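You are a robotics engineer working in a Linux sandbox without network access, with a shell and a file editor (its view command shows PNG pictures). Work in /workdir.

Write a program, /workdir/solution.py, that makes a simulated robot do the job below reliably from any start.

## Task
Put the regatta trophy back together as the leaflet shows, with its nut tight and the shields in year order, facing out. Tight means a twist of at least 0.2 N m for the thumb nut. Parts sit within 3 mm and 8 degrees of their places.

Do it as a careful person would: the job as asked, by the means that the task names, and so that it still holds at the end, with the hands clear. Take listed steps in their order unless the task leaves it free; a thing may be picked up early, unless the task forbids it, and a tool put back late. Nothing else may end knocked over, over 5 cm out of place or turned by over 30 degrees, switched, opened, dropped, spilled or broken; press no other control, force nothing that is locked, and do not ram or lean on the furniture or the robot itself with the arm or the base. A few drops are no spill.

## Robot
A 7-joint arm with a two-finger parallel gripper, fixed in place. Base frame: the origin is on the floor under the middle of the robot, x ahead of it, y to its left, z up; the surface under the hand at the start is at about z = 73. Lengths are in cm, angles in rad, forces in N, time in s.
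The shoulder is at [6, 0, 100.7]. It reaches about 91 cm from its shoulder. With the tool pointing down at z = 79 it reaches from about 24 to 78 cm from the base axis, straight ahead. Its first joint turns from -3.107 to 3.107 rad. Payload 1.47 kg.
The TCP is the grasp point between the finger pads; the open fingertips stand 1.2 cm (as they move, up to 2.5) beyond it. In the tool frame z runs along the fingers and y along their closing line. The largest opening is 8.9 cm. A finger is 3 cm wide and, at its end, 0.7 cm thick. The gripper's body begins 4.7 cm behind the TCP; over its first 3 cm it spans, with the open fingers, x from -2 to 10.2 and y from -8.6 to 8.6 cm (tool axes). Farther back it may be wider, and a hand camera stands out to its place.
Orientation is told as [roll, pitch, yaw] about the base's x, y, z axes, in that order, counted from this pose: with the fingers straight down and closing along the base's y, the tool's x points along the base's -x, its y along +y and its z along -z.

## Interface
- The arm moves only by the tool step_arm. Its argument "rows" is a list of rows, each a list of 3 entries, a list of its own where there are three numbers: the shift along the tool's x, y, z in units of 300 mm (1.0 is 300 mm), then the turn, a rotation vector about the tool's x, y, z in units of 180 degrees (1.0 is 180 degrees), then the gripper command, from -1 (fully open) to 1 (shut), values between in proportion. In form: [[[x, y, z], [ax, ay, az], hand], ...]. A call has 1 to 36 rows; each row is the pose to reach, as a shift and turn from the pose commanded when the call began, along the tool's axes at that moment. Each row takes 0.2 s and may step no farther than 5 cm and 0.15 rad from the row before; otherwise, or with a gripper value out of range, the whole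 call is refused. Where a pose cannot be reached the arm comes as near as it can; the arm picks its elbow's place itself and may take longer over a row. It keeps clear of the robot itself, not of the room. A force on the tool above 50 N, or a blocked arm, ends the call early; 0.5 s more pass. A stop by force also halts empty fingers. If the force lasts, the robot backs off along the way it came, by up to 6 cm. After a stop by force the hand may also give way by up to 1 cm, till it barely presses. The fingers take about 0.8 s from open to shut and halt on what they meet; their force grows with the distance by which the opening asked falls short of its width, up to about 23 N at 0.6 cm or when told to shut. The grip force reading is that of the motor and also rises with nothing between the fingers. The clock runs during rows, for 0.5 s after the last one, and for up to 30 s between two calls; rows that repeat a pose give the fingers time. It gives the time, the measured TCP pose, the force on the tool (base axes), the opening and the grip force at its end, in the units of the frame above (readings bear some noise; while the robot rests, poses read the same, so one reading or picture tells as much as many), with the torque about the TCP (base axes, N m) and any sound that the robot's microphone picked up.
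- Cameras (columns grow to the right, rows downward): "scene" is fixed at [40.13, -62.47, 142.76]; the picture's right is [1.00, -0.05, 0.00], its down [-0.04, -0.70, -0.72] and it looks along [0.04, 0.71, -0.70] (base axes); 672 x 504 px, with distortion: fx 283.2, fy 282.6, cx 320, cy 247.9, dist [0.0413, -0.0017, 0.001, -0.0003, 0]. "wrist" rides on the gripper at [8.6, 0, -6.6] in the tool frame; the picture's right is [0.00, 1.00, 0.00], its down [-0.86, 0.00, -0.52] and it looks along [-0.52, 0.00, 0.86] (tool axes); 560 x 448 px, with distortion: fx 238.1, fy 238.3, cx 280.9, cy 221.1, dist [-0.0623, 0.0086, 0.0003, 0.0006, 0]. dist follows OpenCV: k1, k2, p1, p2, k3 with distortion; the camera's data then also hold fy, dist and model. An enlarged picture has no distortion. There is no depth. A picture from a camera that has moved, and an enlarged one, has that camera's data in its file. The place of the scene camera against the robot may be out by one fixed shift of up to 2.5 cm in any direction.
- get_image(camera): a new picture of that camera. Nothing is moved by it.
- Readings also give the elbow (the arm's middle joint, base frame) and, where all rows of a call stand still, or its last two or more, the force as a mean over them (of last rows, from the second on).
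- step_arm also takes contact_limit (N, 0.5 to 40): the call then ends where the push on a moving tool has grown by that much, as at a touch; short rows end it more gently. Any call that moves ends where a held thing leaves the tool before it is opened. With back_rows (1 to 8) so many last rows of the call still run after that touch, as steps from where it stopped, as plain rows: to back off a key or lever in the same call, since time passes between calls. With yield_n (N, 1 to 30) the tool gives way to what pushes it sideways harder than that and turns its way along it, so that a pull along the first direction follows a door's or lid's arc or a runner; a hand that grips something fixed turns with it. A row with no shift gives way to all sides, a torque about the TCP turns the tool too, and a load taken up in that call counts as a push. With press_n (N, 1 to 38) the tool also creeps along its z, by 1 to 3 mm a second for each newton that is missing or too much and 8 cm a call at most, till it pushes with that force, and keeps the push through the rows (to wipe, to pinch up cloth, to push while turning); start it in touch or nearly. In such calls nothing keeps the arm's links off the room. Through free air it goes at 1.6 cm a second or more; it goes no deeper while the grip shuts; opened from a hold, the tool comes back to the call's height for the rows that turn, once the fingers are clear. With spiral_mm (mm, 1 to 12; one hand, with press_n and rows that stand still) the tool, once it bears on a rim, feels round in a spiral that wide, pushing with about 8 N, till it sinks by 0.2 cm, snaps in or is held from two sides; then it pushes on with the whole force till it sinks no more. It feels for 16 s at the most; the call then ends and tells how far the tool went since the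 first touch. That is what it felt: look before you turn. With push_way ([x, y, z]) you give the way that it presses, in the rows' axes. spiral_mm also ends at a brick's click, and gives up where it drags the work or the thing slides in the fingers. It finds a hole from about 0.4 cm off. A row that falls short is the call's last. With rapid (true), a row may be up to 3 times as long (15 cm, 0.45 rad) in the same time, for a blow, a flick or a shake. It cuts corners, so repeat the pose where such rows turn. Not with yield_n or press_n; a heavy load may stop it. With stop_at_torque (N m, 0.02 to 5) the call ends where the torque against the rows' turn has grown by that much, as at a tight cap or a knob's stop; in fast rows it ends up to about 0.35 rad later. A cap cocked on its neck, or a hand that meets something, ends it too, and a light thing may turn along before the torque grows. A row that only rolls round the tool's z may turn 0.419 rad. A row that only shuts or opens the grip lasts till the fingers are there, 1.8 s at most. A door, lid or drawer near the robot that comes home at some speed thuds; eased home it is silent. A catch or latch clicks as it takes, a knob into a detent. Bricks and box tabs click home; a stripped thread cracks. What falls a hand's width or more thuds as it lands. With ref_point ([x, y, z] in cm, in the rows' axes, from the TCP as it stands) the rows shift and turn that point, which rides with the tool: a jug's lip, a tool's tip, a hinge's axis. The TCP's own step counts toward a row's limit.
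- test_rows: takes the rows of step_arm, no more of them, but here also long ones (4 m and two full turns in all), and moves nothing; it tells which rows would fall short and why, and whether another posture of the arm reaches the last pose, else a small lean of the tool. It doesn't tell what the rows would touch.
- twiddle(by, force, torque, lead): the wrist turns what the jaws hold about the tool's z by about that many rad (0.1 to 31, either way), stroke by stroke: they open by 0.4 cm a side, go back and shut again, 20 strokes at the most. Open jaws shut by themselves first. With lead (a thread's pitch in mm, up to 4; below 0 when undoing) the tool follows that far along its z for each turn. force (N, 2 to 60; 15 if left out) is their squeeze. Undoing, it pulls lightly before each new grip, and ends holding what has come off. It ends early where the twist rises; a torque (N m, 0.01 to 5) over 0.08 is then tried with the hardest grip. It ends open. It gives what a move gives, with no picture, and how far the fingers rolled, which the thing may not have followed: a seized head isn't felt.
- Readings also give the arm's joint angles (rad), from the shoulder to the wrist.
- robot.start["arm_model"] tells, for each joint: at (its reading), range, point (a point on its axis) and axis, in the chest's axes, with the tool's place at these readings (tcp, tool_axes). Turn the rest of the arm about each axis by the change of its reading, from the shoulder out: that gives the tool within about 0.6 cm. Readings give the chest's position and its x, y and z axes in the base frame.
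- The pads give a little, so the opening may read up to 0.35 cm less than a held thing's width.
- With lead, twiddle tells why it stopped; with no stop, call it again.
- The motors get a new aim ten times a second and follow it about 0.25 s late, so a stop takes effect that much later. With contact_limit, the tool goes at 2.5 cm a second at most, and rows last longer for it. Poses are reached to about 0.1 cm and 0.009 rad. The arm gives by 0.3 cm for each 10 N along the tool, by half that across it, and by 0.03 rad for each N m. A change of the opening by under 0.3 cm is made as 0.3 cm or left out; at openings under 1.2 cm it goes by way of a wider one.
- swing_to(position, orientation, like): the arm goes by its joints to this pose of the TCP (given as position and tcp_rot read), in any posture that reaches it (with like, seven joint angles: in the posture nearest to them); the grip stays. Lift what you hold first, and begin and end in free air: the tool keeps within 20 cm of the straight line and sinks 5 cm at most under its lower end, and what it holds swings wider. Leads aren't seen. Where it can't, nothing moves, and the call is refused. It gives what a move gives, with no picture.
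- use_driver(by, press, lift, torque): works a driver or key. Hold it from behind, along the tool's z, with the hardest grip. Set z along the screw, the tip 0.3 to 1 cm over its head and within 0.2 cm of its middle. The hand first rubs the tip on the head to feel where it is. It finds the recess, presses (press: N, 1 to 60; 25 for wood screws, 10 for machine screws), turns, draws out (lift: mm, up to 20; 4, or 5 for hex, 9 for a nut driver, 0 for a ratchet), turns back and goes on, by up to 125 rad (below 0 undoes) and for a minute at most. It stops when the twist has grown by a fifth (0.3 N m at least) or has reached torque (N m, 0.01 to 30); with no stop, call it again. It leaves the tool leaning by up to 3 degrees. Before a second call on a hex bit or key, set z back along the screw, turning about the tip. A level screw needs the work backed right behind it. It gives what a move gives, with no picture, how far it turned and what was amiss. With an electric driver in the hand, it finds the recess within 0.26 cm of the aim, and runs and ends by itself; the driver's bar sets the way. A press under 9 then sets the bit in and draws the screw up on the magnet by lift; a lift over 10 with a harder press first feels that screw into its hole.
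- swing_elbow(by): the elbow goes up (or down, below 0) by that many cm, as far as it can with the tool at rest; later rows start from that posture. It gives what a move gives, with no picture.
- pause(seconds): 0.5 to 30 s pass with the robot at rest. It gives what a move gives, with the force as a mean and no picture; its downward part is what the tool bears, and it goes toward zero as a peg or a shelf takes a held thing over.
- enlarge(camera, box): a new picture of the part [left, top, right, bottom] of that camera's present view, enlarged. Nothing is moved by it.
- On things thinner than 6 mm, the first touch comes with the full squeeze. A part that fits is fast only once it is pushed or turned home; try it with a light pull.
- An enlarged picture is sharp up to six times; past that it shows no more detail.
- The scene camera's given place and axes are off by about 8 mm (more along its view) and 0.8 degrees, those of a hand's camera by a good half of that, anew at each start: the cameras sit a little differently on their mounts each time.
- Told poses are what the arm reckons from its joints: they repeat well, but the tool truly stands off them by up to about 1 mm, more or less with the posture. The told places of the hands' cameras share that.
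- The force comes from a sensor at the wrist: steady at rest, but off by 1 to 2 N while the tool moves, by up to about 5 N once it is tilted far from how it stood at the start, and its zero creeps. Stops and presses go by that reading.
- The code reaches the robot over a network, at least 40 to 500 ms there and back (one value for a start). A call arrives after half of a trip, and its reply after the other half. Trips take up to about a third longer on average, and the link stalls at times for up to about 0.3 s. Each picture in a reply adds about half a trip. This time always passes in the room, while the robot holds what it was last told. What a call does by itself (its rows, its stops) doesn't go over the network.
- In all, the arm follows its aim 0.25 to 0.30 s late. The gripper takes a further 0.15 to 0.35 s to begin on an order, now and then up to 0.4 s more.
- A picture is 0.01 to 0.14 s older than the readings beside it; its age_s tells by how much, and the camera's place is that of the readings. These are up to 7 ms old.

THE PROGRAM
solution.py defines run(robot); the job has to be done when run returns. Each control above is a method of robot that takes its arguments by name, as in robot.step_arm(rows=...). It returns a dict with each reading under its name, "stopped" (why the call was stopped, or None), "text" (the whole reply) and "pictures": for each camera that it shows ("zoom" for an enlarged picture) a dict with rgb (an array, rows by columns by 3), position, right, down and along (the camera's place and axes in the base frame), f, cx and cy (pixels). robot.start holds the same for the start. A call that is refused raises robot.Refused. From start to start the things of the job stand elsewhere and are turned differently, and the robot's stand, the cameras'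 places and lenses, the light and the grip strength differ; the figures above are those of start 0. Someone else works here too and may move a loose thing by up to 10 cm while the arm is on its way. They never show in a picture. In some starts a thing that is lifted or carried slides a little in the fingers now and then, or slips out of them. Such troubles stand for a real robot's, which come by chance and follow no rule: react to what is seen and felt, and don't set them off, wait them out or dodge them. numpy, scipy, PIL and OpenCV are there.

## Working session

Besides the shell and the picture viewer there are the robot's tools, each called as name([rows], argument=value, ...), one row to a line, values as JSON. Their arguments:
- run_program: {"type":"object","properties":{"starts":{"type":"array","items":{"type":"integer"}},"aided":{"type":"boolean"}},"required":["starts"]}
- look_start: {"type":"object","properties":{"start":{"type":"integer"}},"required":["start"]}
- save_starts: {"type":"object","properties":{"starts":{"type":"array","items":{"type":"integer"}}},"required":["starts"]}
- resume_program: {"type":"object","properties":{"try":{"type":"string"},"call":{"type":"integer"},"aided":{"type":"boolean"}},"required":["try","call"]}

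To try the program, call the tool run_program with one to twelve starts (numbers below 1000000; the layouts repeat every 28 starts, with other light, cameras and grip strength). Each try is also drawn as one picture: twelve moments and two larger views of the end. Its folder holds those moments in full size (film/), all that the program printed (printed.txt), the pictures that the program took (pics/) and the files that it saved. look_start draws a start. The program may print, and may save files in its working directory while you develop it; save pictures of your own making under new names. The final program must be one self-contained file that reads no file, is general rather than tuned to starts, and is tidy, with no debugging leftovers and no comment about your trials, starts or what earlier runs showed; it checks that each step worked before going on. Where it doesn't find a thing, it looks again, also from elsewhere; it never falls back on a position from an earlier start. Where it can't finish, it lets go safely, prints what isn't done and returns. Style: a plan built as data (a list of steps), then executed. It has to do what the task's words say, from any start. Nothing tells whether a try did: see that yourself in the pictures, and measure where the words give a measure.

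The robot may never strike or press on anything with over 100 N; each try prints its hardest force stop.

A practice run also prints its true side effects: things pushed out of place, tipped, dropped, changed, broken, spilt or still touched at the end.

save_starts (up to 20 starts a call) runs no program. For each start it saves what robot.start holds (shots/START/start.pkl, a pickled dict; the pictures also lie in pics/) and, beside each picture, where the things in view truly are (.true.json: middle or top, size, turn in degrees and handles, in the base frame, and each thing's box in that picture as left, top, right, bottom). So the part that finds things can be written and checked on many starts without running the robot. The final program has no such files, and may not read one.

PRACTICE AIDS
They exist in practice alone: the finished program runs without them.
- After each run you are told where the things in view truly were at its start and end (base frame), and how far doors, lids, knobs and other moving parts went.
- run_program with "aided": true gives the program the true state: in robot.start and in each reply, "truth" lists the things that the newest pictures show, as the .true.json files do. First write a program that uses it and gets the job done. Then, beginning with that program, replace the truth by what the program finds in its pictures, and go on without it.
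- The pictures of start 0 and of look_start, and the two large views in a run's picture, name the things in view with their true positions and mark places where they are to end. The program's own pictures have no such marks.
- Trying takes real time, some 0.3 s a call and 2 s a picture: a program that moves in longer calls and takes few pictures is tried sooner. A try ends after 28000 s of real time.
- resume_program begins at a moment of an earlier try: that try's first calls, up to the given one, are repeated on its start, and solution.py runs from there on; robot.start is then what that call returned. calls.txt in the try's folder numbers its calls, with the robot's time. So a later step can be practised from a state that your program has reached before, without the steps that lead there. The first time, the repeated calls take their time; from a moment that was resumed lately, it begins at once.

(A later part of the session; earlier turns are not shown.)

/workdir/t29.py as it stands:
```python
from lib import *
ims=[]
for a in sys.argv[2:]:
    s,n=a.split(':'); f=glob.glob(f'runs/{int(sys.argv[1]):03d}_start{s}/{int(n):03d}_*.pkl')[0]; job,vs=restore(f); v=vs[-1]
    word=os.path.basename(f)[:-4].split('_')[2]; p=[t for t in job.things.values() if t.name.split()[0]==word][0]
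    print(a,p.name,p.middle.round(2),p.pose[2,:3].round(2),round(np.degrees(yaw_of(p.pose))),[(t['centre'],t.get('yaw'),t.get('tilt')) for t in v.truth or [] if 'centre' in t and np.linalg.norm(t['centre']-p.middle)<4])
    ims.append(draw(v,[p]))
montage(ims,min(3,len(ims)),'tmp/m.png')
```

```bash
cd /workdir && grep -A3 "05[56]_conf" runs/023_start5/printed.txt | cut -c1-140 | head -9; grep -A2 "091_conf" runs/023_start19/printed.txt | cut -c1-140; python t29.py 23 5:56 19:92 5:47 25:122 2:29 14:26 | cut -c1-200
```

```text
  055_conf_white c 502 [0.79]  true-off [-0.1  0.2  1.2]
    step_arm c 504 [40.78, 35.56, 75.92] [0.0, -0.6, -0.2] w 4.31  stopped in row 15: the force on the tool changed by as much as was ask 
  056_conf_white c 505 [0.74]  true-off [-0.1  0.2  0.3]
the fingers did not get round the white shield: stopped in row 15: the force on the tool changed by as much as was asked; the commanded pose
white shield c 506 t 877.6 cpu 159
  grip w 3.4 lean 48 cost 1.77 rise 4.5 [ 0.7  0.5  0.4  2.1 -1.2  1.2  2.5]
  091_conf_red c 984 [0.78]  true-off [0.2 1.  1.1]
    step_arm c 986 [23.1, 36.05, 75.55] [-0.6, -0.3, 0.5] w 4.27  stopped in row 18: the force on the tool changed by as much as was ask 
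  092_conf_red c 987 [0.58]  true-off [-0.   0.9  0. ]
5:56 white shield [43.34 33.98 72.9 ] [ 0.   -1.   -0.06] -118 [([43.2, 34.2, 73.2], 60.0, 90)]
19:92 red shield [23.01 34.72 73.17] [ 0. -1. -0.] 169 [([23.0, 35.6, 73.2], -12.0, 90)]
5:47 white shield [40.5  27.45 73.09] [ 0. -1.  0.] -75 [([40.5, 27.9, 73.2], 2.0, 90)]
25:122 yellow shield [26.38 61.16 73.17] [ 0.01 -1.   -0.01] 151 [([26.6, 61.3, 73.2], -89.0, 90)]
2:29 blue shield [34.91 31.96 73.2 ] [ 0. -1. -0.] 123 [([34.9, 32.0, 73.2], -57.0, 90)]
14:26 blue shield [51.47 11.78 73.26] [-0. -1. -0.] 80 [([51.5, 11.7, 73.2], 90.0, 90)]
```

View /workdir/tmp/m.png

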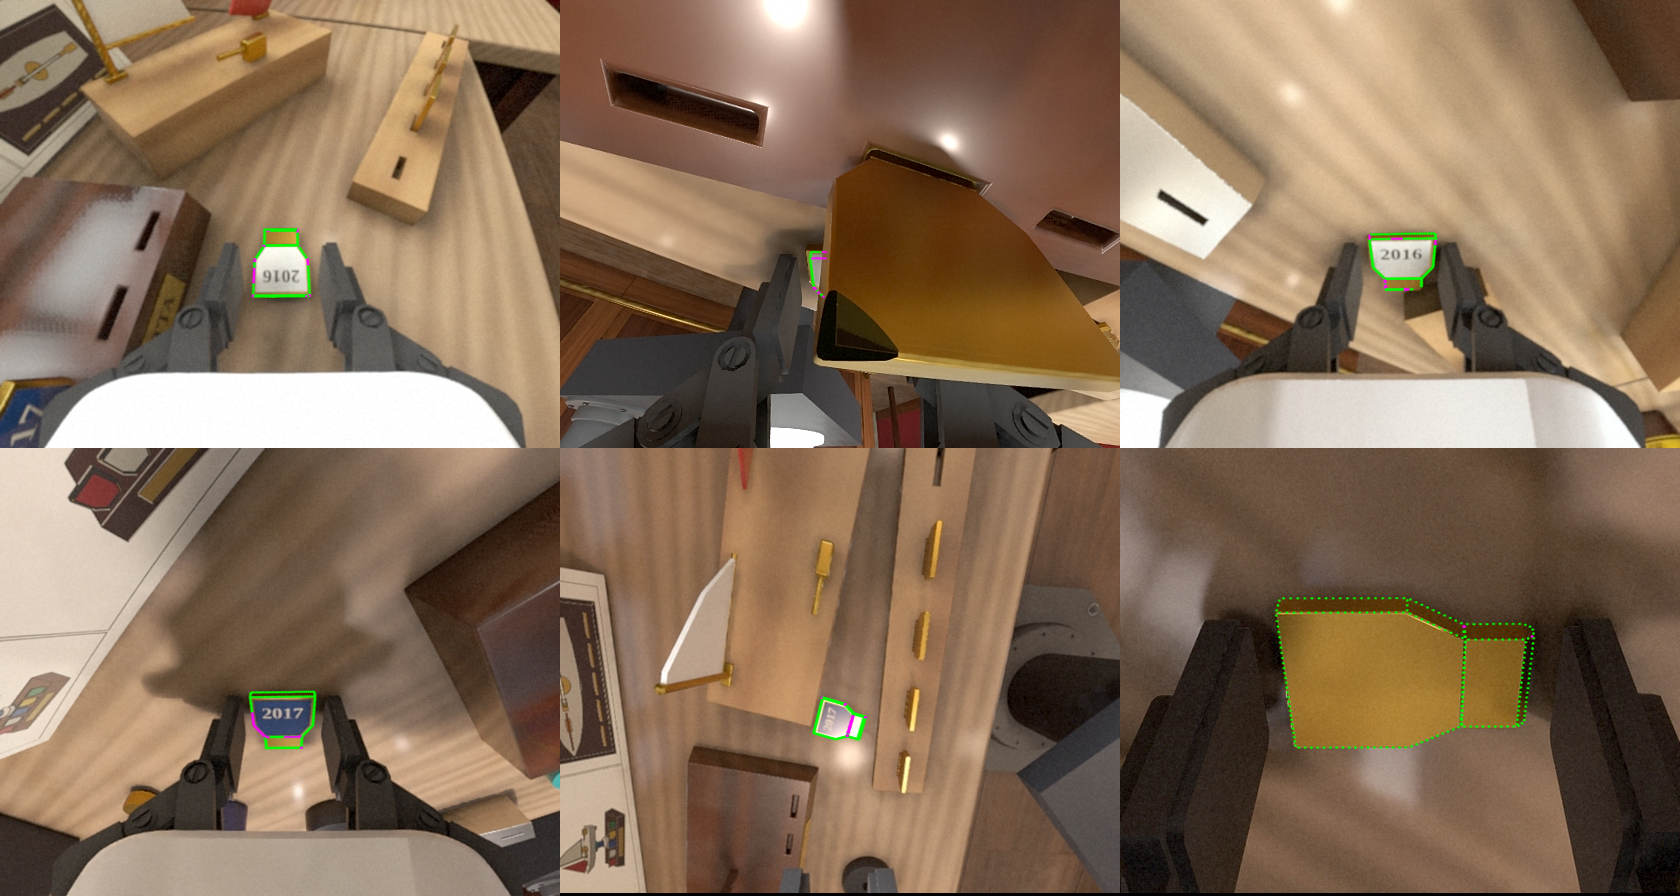

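```bash
cd /workdir && head -22 runs/023_start19/printed.txt | sed 's/, 73.0, (1.0), None//g' | cut -c1-130; cat t17.py | head -40
```

```text
  001_rank_plinth c 23 [0.84] [(0.89, 39.2, 50.1), (0.81, 38.8, 49.8), (0.66, 39.1, 50.1)] true-off [-0.5 -0.  -0. ] []
  002_rank_leaflet c 23 [0.8] [(0.81, 55.0, 64.4), (0.69, 51.3, 68.8), (0.58, -11.5, 78.7)]
  003_rank_block c 23 [0.84] [(0.82, 61.9, 31.2), (0.5, 62.0, 31.3), (0.41, 57.5, 28.5)]
   MOVED trophy plinth [38.7, 50.1, 80.2] [32.7, 45.0, 80.3] -31.0 -30.0 1 call 29
   MOVED trophy plinth [32.7, 45.0, 80.3] [31.7, 44.1, 80.2] -30.0 -30.0 0 call 30
  calibrated the pictures of the plinth do not agree [-0.03 -0.36  0.65] [-0.1 -0.5 -0.3] c 48
the pictures of the plinth do not agree; trying again
  004_rank_plinth c 72 [0.9] [(0.89, 32.0, 44.3), (0.89, 32.0, 44.3), (0.63, 31.8, 44.5)] true-off [-0.3 -0.2 -0. ] []
  005_rank_leaflet c 72 [0.91] [(0.91, 54.6, 64.3), (0.48, 31.7, 34.9), (0.44, 28.8, 38.8)]
  006_rank_block c 72 [0.87] [(0.51, 61.8, 31.4), (0.43, -17.3, 62.7), (0.42, -19.3, 65.2)]
the block is not in sight; trying again
  007_rank_plinth c 74 [0.0] [(-0.1, -34.9, -79.8), (-0.1, -32.2, -79.8), (-0.1, -34.9, -79.8)]
the plinth is not in sight; trying again
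  008_rank_plinth c 98 [0.86] [(0.88, 32.2, 44.2), (0.88, 32.1, 44.2), (0.6, 31.9, 44.8)] true-off [-0.5 -0.1 -0. ] []
  009_rank_leaflet c 98 [0.84] [(0.84, 54.8, 64.2), (0.55, 41.0, 51.9), (0.45, 49.4, -36.5)]
  010_rank_block c 98 [0.52] [(0.55, 61.0, 29.7), (0.49, 61.9, 31.2), (0.45, -29.9, -9.5)]
the block is not in sight; trying again
  011_rank_plinth c 121 [0.81] [(0.83, 32.3, 44.0), (0.83, 32.3, 44.0), (0.61, 32.2, 44.3)] true-off [-0.6  0.1 -0. ] []
  012_rank_leaflet c 121 [0.8] [(0.81, 55.0, 64.3), (0.68, 51.1, 69.0), (0.58, 79.7, 45.0)]
  013_rank_block c 121 [0.84] [(0.81, 61.9, 31.1), (0.5, 62.0, 31.3), (0.41, 57.6, 28.5)]
  calibrated None [-0.14  0.05  0.89] [-0.2 -0.5 -0.5] c 146
  014_rank_strip c 146 [0.83] [(0.85, 43.1, 22.7), (0.85, 43.1, 22.7), (0.41, 39.0, 18.2)]
from t7 import *
for s in range(int(sys.argv[1]),28,2):
    job,miss=setup(s); out=[]; t0=time.time()
    for step in MOUNTS.values():
        part=job.things[step.part]; base=job.things[step.base]
        if step.action=='slot' and step.part not in ('white shield','yellow shield','red shield'):
            word=step.part[:3]+':'
            for rest in part.kind.rests:
                part.put(upright(*job.free_ground(part)[0][:2],TABLE,0.5)@rest); best='-'
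                gs=[g for g in part.kind.grips if g.cost>=1 and awkwardness(part.pose@g.tool)<9]
                for k,spots in enumerate(list(job.spots(step))[:3]):
                    for least in GAPS:
                        r=[job.best_spot(part,spots,g.tool,g.width,least) for g in gs]; r=[x for x in r if x[1]]
                        if r and best=='-': x=highest([(-a,b,c) for a,b,c in r]); best=f'{k}'+'t'*(least<0)+('n' if x[1].angles[5]<0 else '')+(f'^{x[2].short:.1f}' if x[2].short else '')
                    if best!='-': break
                word+=best+','
            out.append(word.ljust(18))
        part.put(step.seat,base)
    print(s,' '.join(out),round(time.time()-t0),flush=True)
```

```bash
cd /workdir && ls && wc -l src/* && cat build.sh && cat src/h_job.py
```

```text
__pycache__
base.py
build.sh
dev_arm.py
dev_drop.py
dev_dropset.py
dev_log.py
dev_run.py
dev_slide.py
dev_sweep.py
dev_x.py
dump.py
ed.py
lib.py
meas.py
mock.py
montage.py
old
p1.py
p2.py
pics
pk.py
runs
shots
solution.py
src
start0
sum.sh
sum2.sh
t1.py
t10.py
t11.py
t12.py
t13.py
t14.py
t15.py
t16.py
t17.py
t18.py
t19.py
t2.py
t20.py
t21.py
t22.py
t23.py
t24.py
t25.py
t26.py
t27.py
t28.py
t29.py
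t3.py
t30.py
t31.py
t32.py
t33.py
t34.py
t35.py
t36.py
t37.py
t38.py
t39.py
t4.py
t40.py
t41.py
t42.py
t43.py
t44.py
t45.py
t46.py
t47.py
t48.py
t49.py
t5.py
t6.py
t7.py
t8.py
t9.py
tmp
  129 src/a_head.py
   65 src/b_arm.py
  110 src/c_shape.py
  215 src/d_parts.py
  225 src/e_view.py
  235 src/f_motion.py
  356 src/g_sight.py
  524 src/h_job.py
 1859 total
#!/bin/bash
cd /workdir; cat src/[a-z]_*.py "$@" > solution.py; python -m py_compile solution.py && wc -l solution.py
# ---------------------------------------------------------------- the job

# A step puts a part in its seat on a base, or looks.  The stroke is the way from first touch to the seat.
Step = namedtuple("Step", "action part base seat stroke", defaults=(None,) * 4)

PLAN = [
    Step("survey"),
    Step("read", base="strip"),
    Step("slot", "blue shield", "plinth", upright(0.0, -4.5, 3.4), 1.2),  # 2017
    Step("slot", "white shield", "plinth", upright(-4.2, -4.5, 3.4), 1.2),  # 2016
    Step("slot", "red shield", "plinth", upright(-8.4, -4.5, 3.4), 1.2),  # 2015
    Step("slot", "yellow shield", "plinth", upright(4.2, -4.5, 3.4), 1.2),  # 2018
    Step("slot", "green shield", "plinth", upright(8.4, -4.5, 3.4), 1.2),  # 2019
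    Step("proofread", base="plinth"),
    Step("thread", "round tier", "plinth", upright(0, 0.7, 3.4), 11.1),
    Step("thread", "bell foot", "plinth", upright(0, 0.7, 5.2), 9.3),
    Step("thread", "column", "plinth", upright(0, 0.7, 6.8), 7.7),
    Step("thread", "sea disc", "plinth", upright(0, 0.7, 9.4), 5.1),
    Step("thread", "hull", "plinth", upright(0, 0.7, 10.6), 3.9),
    Step("screw", "thumb nut", "plinth", upright(0, 0.7, 13.2), 1.3),
    Step("slot", "rudder", "hull", upright(7.6, 0, 2.6), 4.0),
    Step("slot", "mainsail", "hull", upright(-2.9, 0, 2.6), 2.2),
    Step("slot", "jib", "hull", upright(-6.0, 0, 2.6), 2.2),
    Step("review", base="plinth"),
]
MOUNTS = {step.part: step for step in PLAN if step.part}

# Where a part can be put: a seat on a base, or with no base a pose on the table.  The part is let
# go `short` above it, with the hand leaning by no more than `lean`.
Spot = namedtuple("Spot", "base seat stroke short lean", defaults=(0.0, 0.0, np.inf))

GAPS = (0.2, -0.05)  # the gap that the hand keeps from other things, and the one that it may make do with
TWIST, PITCH = 0.3, 1.0  # the nut's torque in N m, and its thread's lead in mm
ATTEMPTS = 12


def level(T):
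    """A tool pose, rolled about the TCP till the fingers close along a level line, if they nearly do."""
    line = T[:3, 1]
    out = pose(turn=np.cross(line, unit(line * (1, 1, 0))) * (abs(line[2]) < 0.37)) @ T
    out[:3, 3] = T[:3, 3]
    return out


def spins(part):
    """The turns about its own z that leave a part the same."""
    return [upright(yaw=k * np.pi / 8) for k in range(16 if part.kind.round else 1)]


def mishaps(spot):
    """The places in which a part may end if it is lost at a spot: in it, half way in, or leaning in its mouth."""
    leaning = [pose((0, 0, -0.4), (lean, 0, 0)) @ upright(z=spot.stroke) for lean in (-0.3, 0.3)]
    ways = [np.eye(4), upright(z=spot.stroke / 2), *leaning] if spot.base else [np.eye(4)]
    return [(spot.seat @ way, spot.base) for way in ways]


class Job:
    """Carries out the steps of the plan."""

    def __init__(self, robot):
        self.arm = Arm(robot)
        self.scout = Scout(self.arm)
        self.eye, self.things = self.scout.eye, self.scout.things
        self.grip, self.hold = None, Frame()  # the hold is how far the part is from where the grip would have it
        self.lost, self.hints = [], {}
        self.misses, self.unsure = 0, False  # of the held part: tries to seat it, and whether it may have slid
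        self.tight = False

    # ------------------------------------------------------------ choosing

    def free_ground(self, part):
        """The two places on the table that are best for putting a part down."""
        grid = apply(self.things["leaflet"].pose,
                     [(x, y, 0) for x in range(-36, 31, 3) for y in range(-40, -15, 3)])
        taken = np.vstack([apply(thing.pose, thing.shape.points[::5])
                           for thing in self.arm.things if thing is not part])
        room = np.linalg.norm(grid[:, None, :2] - taken[:, :2], axis=2).min(1) - part.shape.radius
        merit = np.minimum(room, 8) - 0.2 * np.abs([self.arm.linkage.radius(point) - 50 for point in grid])
        first = grid[merit.argmax()]
        return first, grid[np.argmax(merit - 50 * (np.linalg.norm(grid - first, axis=1) < 10))]

    def occupant(self, step):
        """The step of another part that stands in this step's slot; or None."""
        return next((MOUNTS[shield.name] for shield in self.scout.shields
                     if shield.name != step.part and shield.parent is self.things[step.base]
                     and gap_between(shield.local, step.seat)[0] < 2), None)

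    def spots(self, step):
        """Lists of spots for a part: first its seat, then others from which it can be taken anew."""
        part, base = self.things[step.part], self.things[step.base]

        def in_slot(holder, seat):
            return [Spot(holder, seat, step.stroke, short) for short in np.arange(0, step.stroke - 0.55, 0.3)]

        def on_table(rests):
            return [Spot(None, upright(*point[:2], TABLE, yaw) @ pose(-apply(rest, part.shape.middle) * (1, 1, 0))
                         @ rest) for point in self.free_ground(part) for rest in rests
                    for yaw in np.arange(1 if part.kind.round and abs(rest[2, 2]) > 0.9 else 12) * np.pi / 6]

        def free(spot):
            T = Frame(spot.seat, spot.base).pose
            return max(gap_between(T, part.pose)) > 1 and all(
                distance_between(other.shape, other.pose, part.shape, T, 1.0) > 0.15
                for other in self.arm.things if other not in (part, spot.base))

        if step.action == "slot":
            holder, slots = (self.things["strip"], STRIP_SLOTS) if part.kind is SHIELD \
                else (self.things["block"], [RIG[part.name][1]])
            yield [] if self.occupant(step) else in_slot(base, step.seat)
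            stands = [(holder, slot @ turn) for slot in slots for turn in (np.eye(4), HALF_TURN)]
            for others in (stands, [(base, step.seat @ HALF_TURN)]):
                yield [spot for stand in others for spot in filter(free, in_slot(*stand))]
            yield list(filter(free, on_table(part.kind.rests)))
        else:
            yield [Spot(base, step.seat, step.stroke, short, 0.06 if step.action == "screw" else np.inf)
                   for short in (0.0, 0.25)]
            yield list(filter(free, on_table(part.kind.rests[:1])))
            yield list(filter(free, on_table(part.kind.rests[1:2])))

    def best_spot(self, part, spots, tool, width, least):
        """The cheapest way to put a part down with the tool at this pose in its frame."""
        options = [(3 * spot.short, raised(Frame(spot.seat @ spin, spot.base).pose, spot.short) @ tool,
                    spot._replace(seat=spot.seat @ spin)) for spot in spots for spin in spins(part)]
        options = [option for option in options if awkwardness(option[1]) < option[2].lean]
        return self.arm.cheapest(options, opening(width), (part, inverse(tool)), least)

    def best_pick(self, part, grip, least):
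        """The cheapest way to take a part with this grip."""
        options = [(grip.cost, level(part.pose @ spin @ grip.tool), spin @ grip.tool) for spin in spins(part)]
        return self.arm.cheapest(options, opening(grip.width), (part, inverse(grip.tool)), least)

    def choose_grip(self, step):
        """The grip that best serves both to take a part and to put it down, and the stance for taking it."""
        part = self.things[step.part]
        picks = {}
        for spots in self.spots(step):
            for least in GAPS:
                if least not in picks:
                    picks[least] = [(*self.best_pick(part, grip, least), grip) for grip in part.kind.grips]
                lowest, choice = np.inf, None
                for cost, stance, tool, grip in sorted(picks[least], key=lambda pick: pick[0]):
                    if cost < lowest:
                        cost += self.best_spot(part, spots, grip.tool, grip.width, least)[0]
                    if cost < lowest:
                        lowest, choice = cost, (grip._replace(tool=tool), stance)
                if choice:
                    return choice
        return None, None

    def choose_spot(self, step, skip):
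        """The best spot for the held part, but for the first `skip` lists of them, and the stance there."""
        part, hold = self.arm.cargo()
        for spots in list(self.spots(step))[skip:]:
            for least in GAPS:
                _, stance, spot = self.best_spot(part, spots, inverse(hold), self.arm.width, least)
                if stance:
                    return spot, stance
        raise Trouble(f"the {part.name} can be put nowhere")

    # ------------------------------------------------------------ taking

    def surround(self, part, grip, stance):
        """Brings the open fingers round a part, with a look at it before and after."""
        arm, scout, eye = self.arm, self.scout, self.eye
        arm.set_jaws(opening(grip.width))
        arm.travel(stance)
        if grip.width < THIN:
            eye.centre()
        slack = {part: EDGE_ON} if part.parent and grip.width < THIN else None
        scout.confirm([eye.look(), eye.look(part.corners, 2.5)], part, slack=slack)
        tool = level(part.pose @ grip.tool)
        arm.reach(raised(tool, stance.rise))
        low = underside(fingers(grip.width), tool) < underside(part.shape, part.pose) + 0.3  # so feel for the ground
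        stopped = arm.move(raised(tool, -0.7 * low), 0.2 if low else 0.5, contact_limit=4 if low else 6)
        if arm.hand.pose[2, 3] > tool[2, 3] + 0.5:
            scout.confirm([eye.look()], part)
            arm.refused.append(stance.angles)
            raise Trouble(f"the fingers did not get round the {part.name}: {stopped}")
        if stopped:
            arm.rise(0.1 + fingertips(grip.width) - fingertips(arm.width))
        elif low:
            arm.move(tool)
        scout.confirm([eye.look(part.corners, 2.5)], part, COARSE[1:], slack)
        if np.linalg.norm((arm.hand.pose - part.pose @ grip.tool)[:2, 3]) > 0.5:
            raise Trouble(f"the {part.name} has shifted")

    def drag(self, part):
        """Draws a part toward free ground under the shut fingertips, which also lays it flat.

        Tells whether it could try.
        """
        arm, goal, back = self.arm, self.free_ground(part)[0], apply(part.pose, part.shape.points.mean(0))

        def room(way):
            return min(distance_between(other.shape, other.pose, part.shape, raised(pose(way), 0.3) @ part.pose, 6.0)
                       for other in arm.things if other is not part)

        ways = [way for way in circle(5.0, 0, 16) if min(room(way / 4), room(way)) >= min(room(0 * way), 0.5) - 0.05]
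        ways.sort(key=lambda way: np.linalg.norm(back + way - goal) - 2 * room(way) - 4 * abs(way @ part.pose[:3, 1]))
        for lean, way, ahead, yaw in product(LEANS, ways[:4], (0, 0.1), np.arange(8) * np.pi / 4):
            T = pinch(*back + ahead * way, 0.0, yaw, lean)
            while distance_between(fingers(0.0), T, part.shape, part.pose, 1.0) < 0:
                T = raised(T, 0.2)
            path = [pose(shift) @ T for shift in (6 * UP, 3 * UP, 0 * UP, way / 2, way, way + 6 * UP)]
            if all(arm.clearance(point, 0.0, skip=part, most=1.0) > GAPS[0] for point in path):
                stance = arm.posture(T, 6.0, 0.0, part)
                if stance and arm.linkage.ease(arm.linkage.solve(path[4], stance.angles[2], stance.angles)) > 0.1:
                    arm.set_jaws(0.0)
                    arm.travel(stance)
                    arm.move(raised(T, -1.0), 0.25, contact_limit=3)
                    arm.move(pose(way) @ arm.hand.pose, 0.3, press_n=6, push_way=list(-arm.hand.pose[2, :3]))
                    arm.rise(6.0, 1.0)
                    return True
        return False

    def grasp(self, part, grip):
        """Shuts the fingers on a part, and takes it as the arm's load."""
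        arm = self.arm
        arm.load_width = grip.width
        arm.set_jaws(0.0)
        if not max(grip.width / 2, grip.width - 0.9) < arm.reading["width"] < opening(grip.width) - 0.2:
            raise Missing(part, "is not between the fingers")
        D = inverse(arm.hand.pose) @ part.pose @ grip.tool
        self.hold.put(pose((D[0, 3], 0, D[2, 3]), (0, turn_of(D)[1], 0)), arm.hand)
        part.put(inverse(grip.tool), self.hold)
        arm.load, arm.load_width, self.grip = part, arm.reading["width"], grip

    def fetch(self, step):
        """Takes a part and lifts it clear."""
        arm, part = self.arm, self.things[step.part]
        self.hints[part] = mishaps(Spot(part.parent, part.home, step.stroke)) if part.parent else []
        grip, stance = self.choose_grip(step)
        if not grip:
            if part.parent is None and self.drag(part):
                raise Missing(part, "had to be drawn into the open")
            arm.leeway += 2.5
            raise Missing(part, "offers no grip")
        self.surround(part, grip, stance)
        self.grasp(part, grip)
        self.misses, self.unsure = 0, False
        arm.reach(raised(arm.hand.pose, stance.rise), 1.0)
        self.refit_load(self.slides())

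    # ------------------------------------------------------------ holding

    def overlap(self):
        """How far the held part reaches up between the fingers."""
        return self.arm.load.corners[:, 2].max() - underside(fingers(self.arm.width), self.arm.hand.pose)

    def slipped(self, depth, turn=0.0):
        """The hold, if the part had slid down and turned between the fingers."""
        return pose(-depth * self.arm.hand.pose[2, :3] * (1, 0, 1), (0, turn, 0)) @ self.hold.local

    def slides(self):
        """The holds that the part may have slid and turned into."""
        return [self.slipped(depth, turn) for depth in np.arange(0, self.overlap(), 0.2)
                for turn in (0.0, -0.06, 0.06, -0.13, 0.13) if depth < 1.2 or not turn]

    def tilts(self):
        """The holds that the part may have turned into, if its foot is as low as it is believed to be."""
        part, hand = self.arm.load, self.arm.hand.pose
        foot = underside(part.shape, part.pose)
        return [self.slipped(underside(part.shape, hand @ self.slipped(0.0, turn) @ part.local) - foot, turn)
                for turn in np.arange(-0.25, 0.25, 0.1 / (hand[2, 3] - foot))]

    def shifts(self):
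        """The holds that the part may be in, if it is upright and as low as it is believed to be."""
        return [self.hold.local @ self.arm.load.local @ upright(x) @ inverse(self.arm.load.local)
                for x in np.arange(-1, 1, 0.1)]

    def refit_load(self, others, doubt=0.27, play=3.0):
        """Finds by sight how the part sits in the fingers: as it did, or beyond doubt near one of the other holds."""
        arm, part, hold = self.arm, self.arm.load, self.hold
        view, home = self.eye.look(part.corners, 1.5), hold.home

        def attempt(start, turning=play):
            hold.put(start, arm.hand)
            slack = np.multiply(self.grip.slack, (1, 1, 1, 1, turning, 1))
            fit([(view, part)], {hold: slack}, (2.5 * slack[0],) + FINE[1:])
            return view.support(part) + view.support(part, across=True), hold.local, hold.local

        share, _, local = attempt(home, 1.0)
        _, hold.home, hold.local = highest([(share + doubt, home, local), *map(attempt, others * (share < 1.65))])
        self.unsure |= hold.home is not home

    # ------------------------------------------------------------ putting

    def tool_over(self, spot, height, shift=(0, 0)):
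        """The tool's pose with the held part this high over a spot."""
        goal = Frame(spot.seat @ upright(*shift), spot.base).pose
        return raised(goal, height) @ inverse(self.arm.cargo()[1])

    def offset(self, spot):
        """Where the held part is, from a spot on a base."""
        return (inverse(spot.base.pose @ spot.seat) @ self.arm.load.pose)[:3, 3]

    def sound(self, spot, rise):
        """Finds by touch, beside the slot, how low the held part hangs, and then by sight where its foot is.

        A stubby part, or one that has all but left the fingers, is gripped anew while it stands there.
        """
        arm, part, grip = self.arm, self.arm.load, self.grip
        beside = max((0, 0.75), (0, -0.75), key=lambda shift: arm.clearance(
            self.tool_over(spot, spot.stroke, shift), arm.width, skip=part))
        arm.reach(self.tool_over(spot, rise), 1.0)
        arm.reach(self.tool_over(spot, rise, beside))
        arm.move(self.tool_over(spot, spot.stroke - 3, beside), 0.2, contact_limit=3)
        self.hold.put(self.slipped(self.offset(spot)[2] - spot.stroke), arm.hand)
        anew = part.shape.radius < 5 or self.overlap() < 1
        if anew:
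            arm.load = None
            part.put(part.pose)
            arm.set_jaws(grip.width + 0.85)
            arm.move(part.pose @ grip.tool, 0.3, contact_limit=4)
            self.grasp(part, grip)
        arm.rise(1.2)
        self.refit_load(self.shifts() if anew else self.tilts(), doubt=0.05, play=1.0)

    def line_up(self, spot, stance):
        """Brings the held part over the mouth of a seat, by sight of both."""
        arm, scout, part, base = self.arm, self.scout, self.arm.load, spot.base.chain[-1]
        scout.confirm([self.eye.look(base.corners, 1.0)], base)
        arm.reach(self.tool_over(spot, spot.short + stance.rise))
        if arm.move(self.tool_over(spot, spot.stroke + 1.5), 0.5, contact_limit=6):
            self.unsure = True
            arm.rise(1.5)
        self.refit_load(self.slides())
        scout.confirm([self.eye.look(part.corners, 3.5)], base, (0.25,) + FINE)
        if self.grip.width < THIN and (self.unsure or self.misses):
            self.sound(spot, spot.short + stance.rise)
        if arm.clearance(self.tool_over(spot, spot.short), opening(arm.width), skip=part, most=1.0) < GAPS[1] - 0.15:
            raise Trouble(f"the {part.name} has slid too far for this stance")
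        arm.reach(self.tool_over(spot, spot.stroke + 1.2), 0.25, contact_limit=6)

    def insert(self, spot):
        """Lowers the held part into its seat, feeling round for the way where it sticks."""
        arm, shift = self.arm, (0, 0)
        stopped = arm.move(self.tool_over(spot, spot.stroke - 0.5), 0.12, contact_limit=7)
        for _ in range(4):
            if not stopped:
                arm.move(self.tool_over(spot, spot.short, shift), 0.25, contact_limit=7)
            before = self.offset(spot)[2]
            if before < spot.short + 0.4:
                return
            if before > spot.stroke + 0.3 and self.grip.width < THIN:
                break  # it hangs lower than was thought
            caught = arm.call("step_arm", rows=[[[0, 0, 0], [0, 0, 0], 1.0]] * 3, press_n=6,
                              spiral_mm=min(3 + self.misses, 6), push_way=list(-arm.hand.pose[2, :3]))
            stopped, (*shift, height) = None, self.offset(spot)
            if caught and before - 0.15 < height < min(spot.stroke - 0.3, spot.short + 1.3):
                return  # it is home, and sits lower in the fingers than was thought
            if height < -0.7 or not caught and height > before - 0.7 and height > spot.short + 0.4:
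                break
        raise Trouble(f"the {arm.load.name} does not go in")

    def tighten(self, nut):
        """Turns the nut between the fingers down its thread till it is tight."""
        arm = self.arm
        arm.load, arm.jaws, arm.load_width = None, 1.0, nut.kind.grips[0].width
        for _ in range(6):
            stopped = arm.call("twiddle", by=20, torque=TWIST, lead=PITCH)
            if stopped:
                break
        self.tight = "rose to the torque" in (stopped or "")

    def leave(self, part, spot, rise):
        """Lets go of a part, goes up, and looks whether it sits as it should."""
        arm, scout = self.arm, self.scout
        arm.load, seat = None, spot.seat @ part.kind.sag if spot.base else spot.seat
        part.put(seat, spot.base)
        arm.set_jaws(opening(arm.load_width))
        arm.reach(raised(arm.hand.pose, rise), 1.0)
        slack = {part: LET_GO} if spot.base else None
        with suppress(Missing):
            scout.confirm([self.eye.look(part.corners, 2.5)], part, slack=slack)
            if not spot.base or self.sits(part, spot.seat):
                return
        part.put(seat, spot.base)
        scout.confirm(self.eye.look_round(part.middle, 24, part.corners, 3.0), part, slack=slack)
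        if spot.base and not self.sits(part, spot.seat):
            part.put(part.local, spot.base)

    def deliver(self, skip):
        """Puts the held part in its seat or, if it cannot go there as it is held, down for a new grip."""
        arm, part = self.arm, self.arm.load
        step = MOUNTS[part.name]
        spot, stance = self.choose_spot(step, skip)
        self.hints[part] += mishaps(spot)
        arm.travel(stance)
        try:
            if spot.base is None:
                self.refit_load(self.slides())
                arm.move(self.tool_over(spot, -0.3), 0.25, contact_limit=3)
            elif step.action == "screw":
                self.line_up(spot, stance)
                arm.move(self.tool_over(spot, 0.0), 0.1, contact_limit=3)
                part.put(raised(spot.seat, self.offset(spot)[2]), spot.base)
                self.tighten(part)
            else:
                self.line_up(spot, stance)
                self.insert(spot)
        except Trouble as trouble:
            self.misses += not isinstance(trouble, Missing)
            raise
        self.leave(part, spot, stance.rise)

    def retighten(self, step):
        """Takes hold of the nut where it sits on its stud, and turns it on."""
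        part = self.things[step.part]
        grip = part.kind.grips[0]
        part.put(raised(step.seat, part.local[2, 3] - step.seat[2, 3]), part.parent)
        _, stance, tool = self.best_pick(part, grip, GAPS[1])
        if not stance:
            raise Trouble("the nut is out of reach")
        self.surround(part, grip._replace(tool=tool), stance)
        self.tighten(part)
        self.leave(part, Spot(part.parent, step.seat), stance.rise)

    # ------------------------------------------------------------ checking

    @staticmethod
    def sits(part, seat):
        shift, turn = gap_between(seat, part.local)
        return shift < 0.28 and (np.arccos(min(part.local[2, 2], 1.0)) if part.kind.round else turn) < 0.13

    def done(self, step):
        part = self.things[step.part]
        return (part.parent is self.things[step.base] and part not in self.lost and self.sits(part, step.seat)
                and (self.tight or step.action != "screw"))

    def proofread(self, base):
        """Reads the shields on the trophy, and puts right those that are out of order or face inward."""
        steps = [MOUNTS[name] for name in ENAMELS]
        if all(map(self.mount, steps)):
            self.scout.read_row(base)
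        return all(map(self.done, steps))

    def review(self, base):
        """Looks the whole trophy over, and puts back what has come out of its slot."""
        steps = [step for step in PLAN if step.action == "slot"]
        if not all(map(self.mount, steps)):
            return False
        whole = np.vstack([thing.corners for thing in self.scout.group(base)])
        views = self.eye.look_round(apply(base.pose, (0, 0, 12)), 38, whole, 1.0)
        self.scout.confirm(views, base)
        for part in (self.things[step.part] for step in steps):
            close = support(views, [part]) < SEEN and self.eye.look_round(part.middle, 28, part.corners, 3.0)
            if close:
                self.scout.confirm(close, part)
        return True

    # ------------------------------------------------------------ carrying out

    def mount(self, step):
        """Does what a part needs next on its way to its seat.  Tells whether it is there."""
        if self.done(step):
            return True
        if step.action == "screw" and self.things[step.part].parent is self.things[step.base]:
            self.retighten(step)
        else:
            if not self.arm.load:
                self.fetch(self.occupant(step) or step)
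            self.deliver(int(self.misses % 4 == 3))
        return self.done(step)

    def attempt(self, step):
        """Has one go at a step.  Tells whether it is done."""
        while self.lost:
            self.scout.seek(self.lost[-1], self.hints.get(self.lost[-1], ()))
            self.lost.pop()
        if step.part:
            return self.mount(step)
        if step.action == "survey":
            return self.scout.survey()
        look = {"read": self.scout.read_row, "proofread": self.proofread, "review": self.review}[step.action]
        return look(self.things[step.base])

    def carry_out(self, step):
        """Works at a step till it is done; after a mishap, backs off and goes on from how things are."""
        shaken = False
        self.arm.refused, self.arm.leeway = [], 0.0
        for _ in range(ATTEMPTS):
            try:
                if shaken:
                    self.arm.retreat()
                shaken = False
                if self.attempt(step):
                    return
            except Trouble as trouble:
                print(f"{trouble}; trying again")
                shaken = True
                if isinstance(trouble, Missing) and trouble.thing not in self.lost:
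                    self.lost.append(trouble.thing)
        raise Defeat(f"too many attempts to {step.action} the {step.part or step.base or 'table'} have failed")

    def let_go(self):
        """Puts down what the hand holds, and takes the hand clear."""
        arm = self.arm
        for task in (arm.retreat, lambda: arm.load and self.deliver(1), self.lower_load, arm.retreat,
                     lambda: arm.rise(8)):
            try:
                task()
            except Trouble as trouble:
                print(trouble)

    def lower_load(self):
        """Lowers a held part till it touches something, and lets it stand there."""
        arm, part = self.arm, self.arm.load
        if part:
            arm.move(raised(arm.hand.pose, TABLE - part.corners[:, 2].min()), 0.5, contact_limit=4)
            part.put(part.pose)
            arm.load = None


def run(robot):
    job = Job(robot)
    try:
        for step in PLAN:
            job.carry_out(step)
    except Defeat as defeat:
        print(f"Stopping: {defeat}.")
        job.let_go()
    undone = [name for name, step in MOUNTS.items() if not job.done(step)]
    print(f"Not done: {', '.join(undone)}." if undone else "The trophy is together.")
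```

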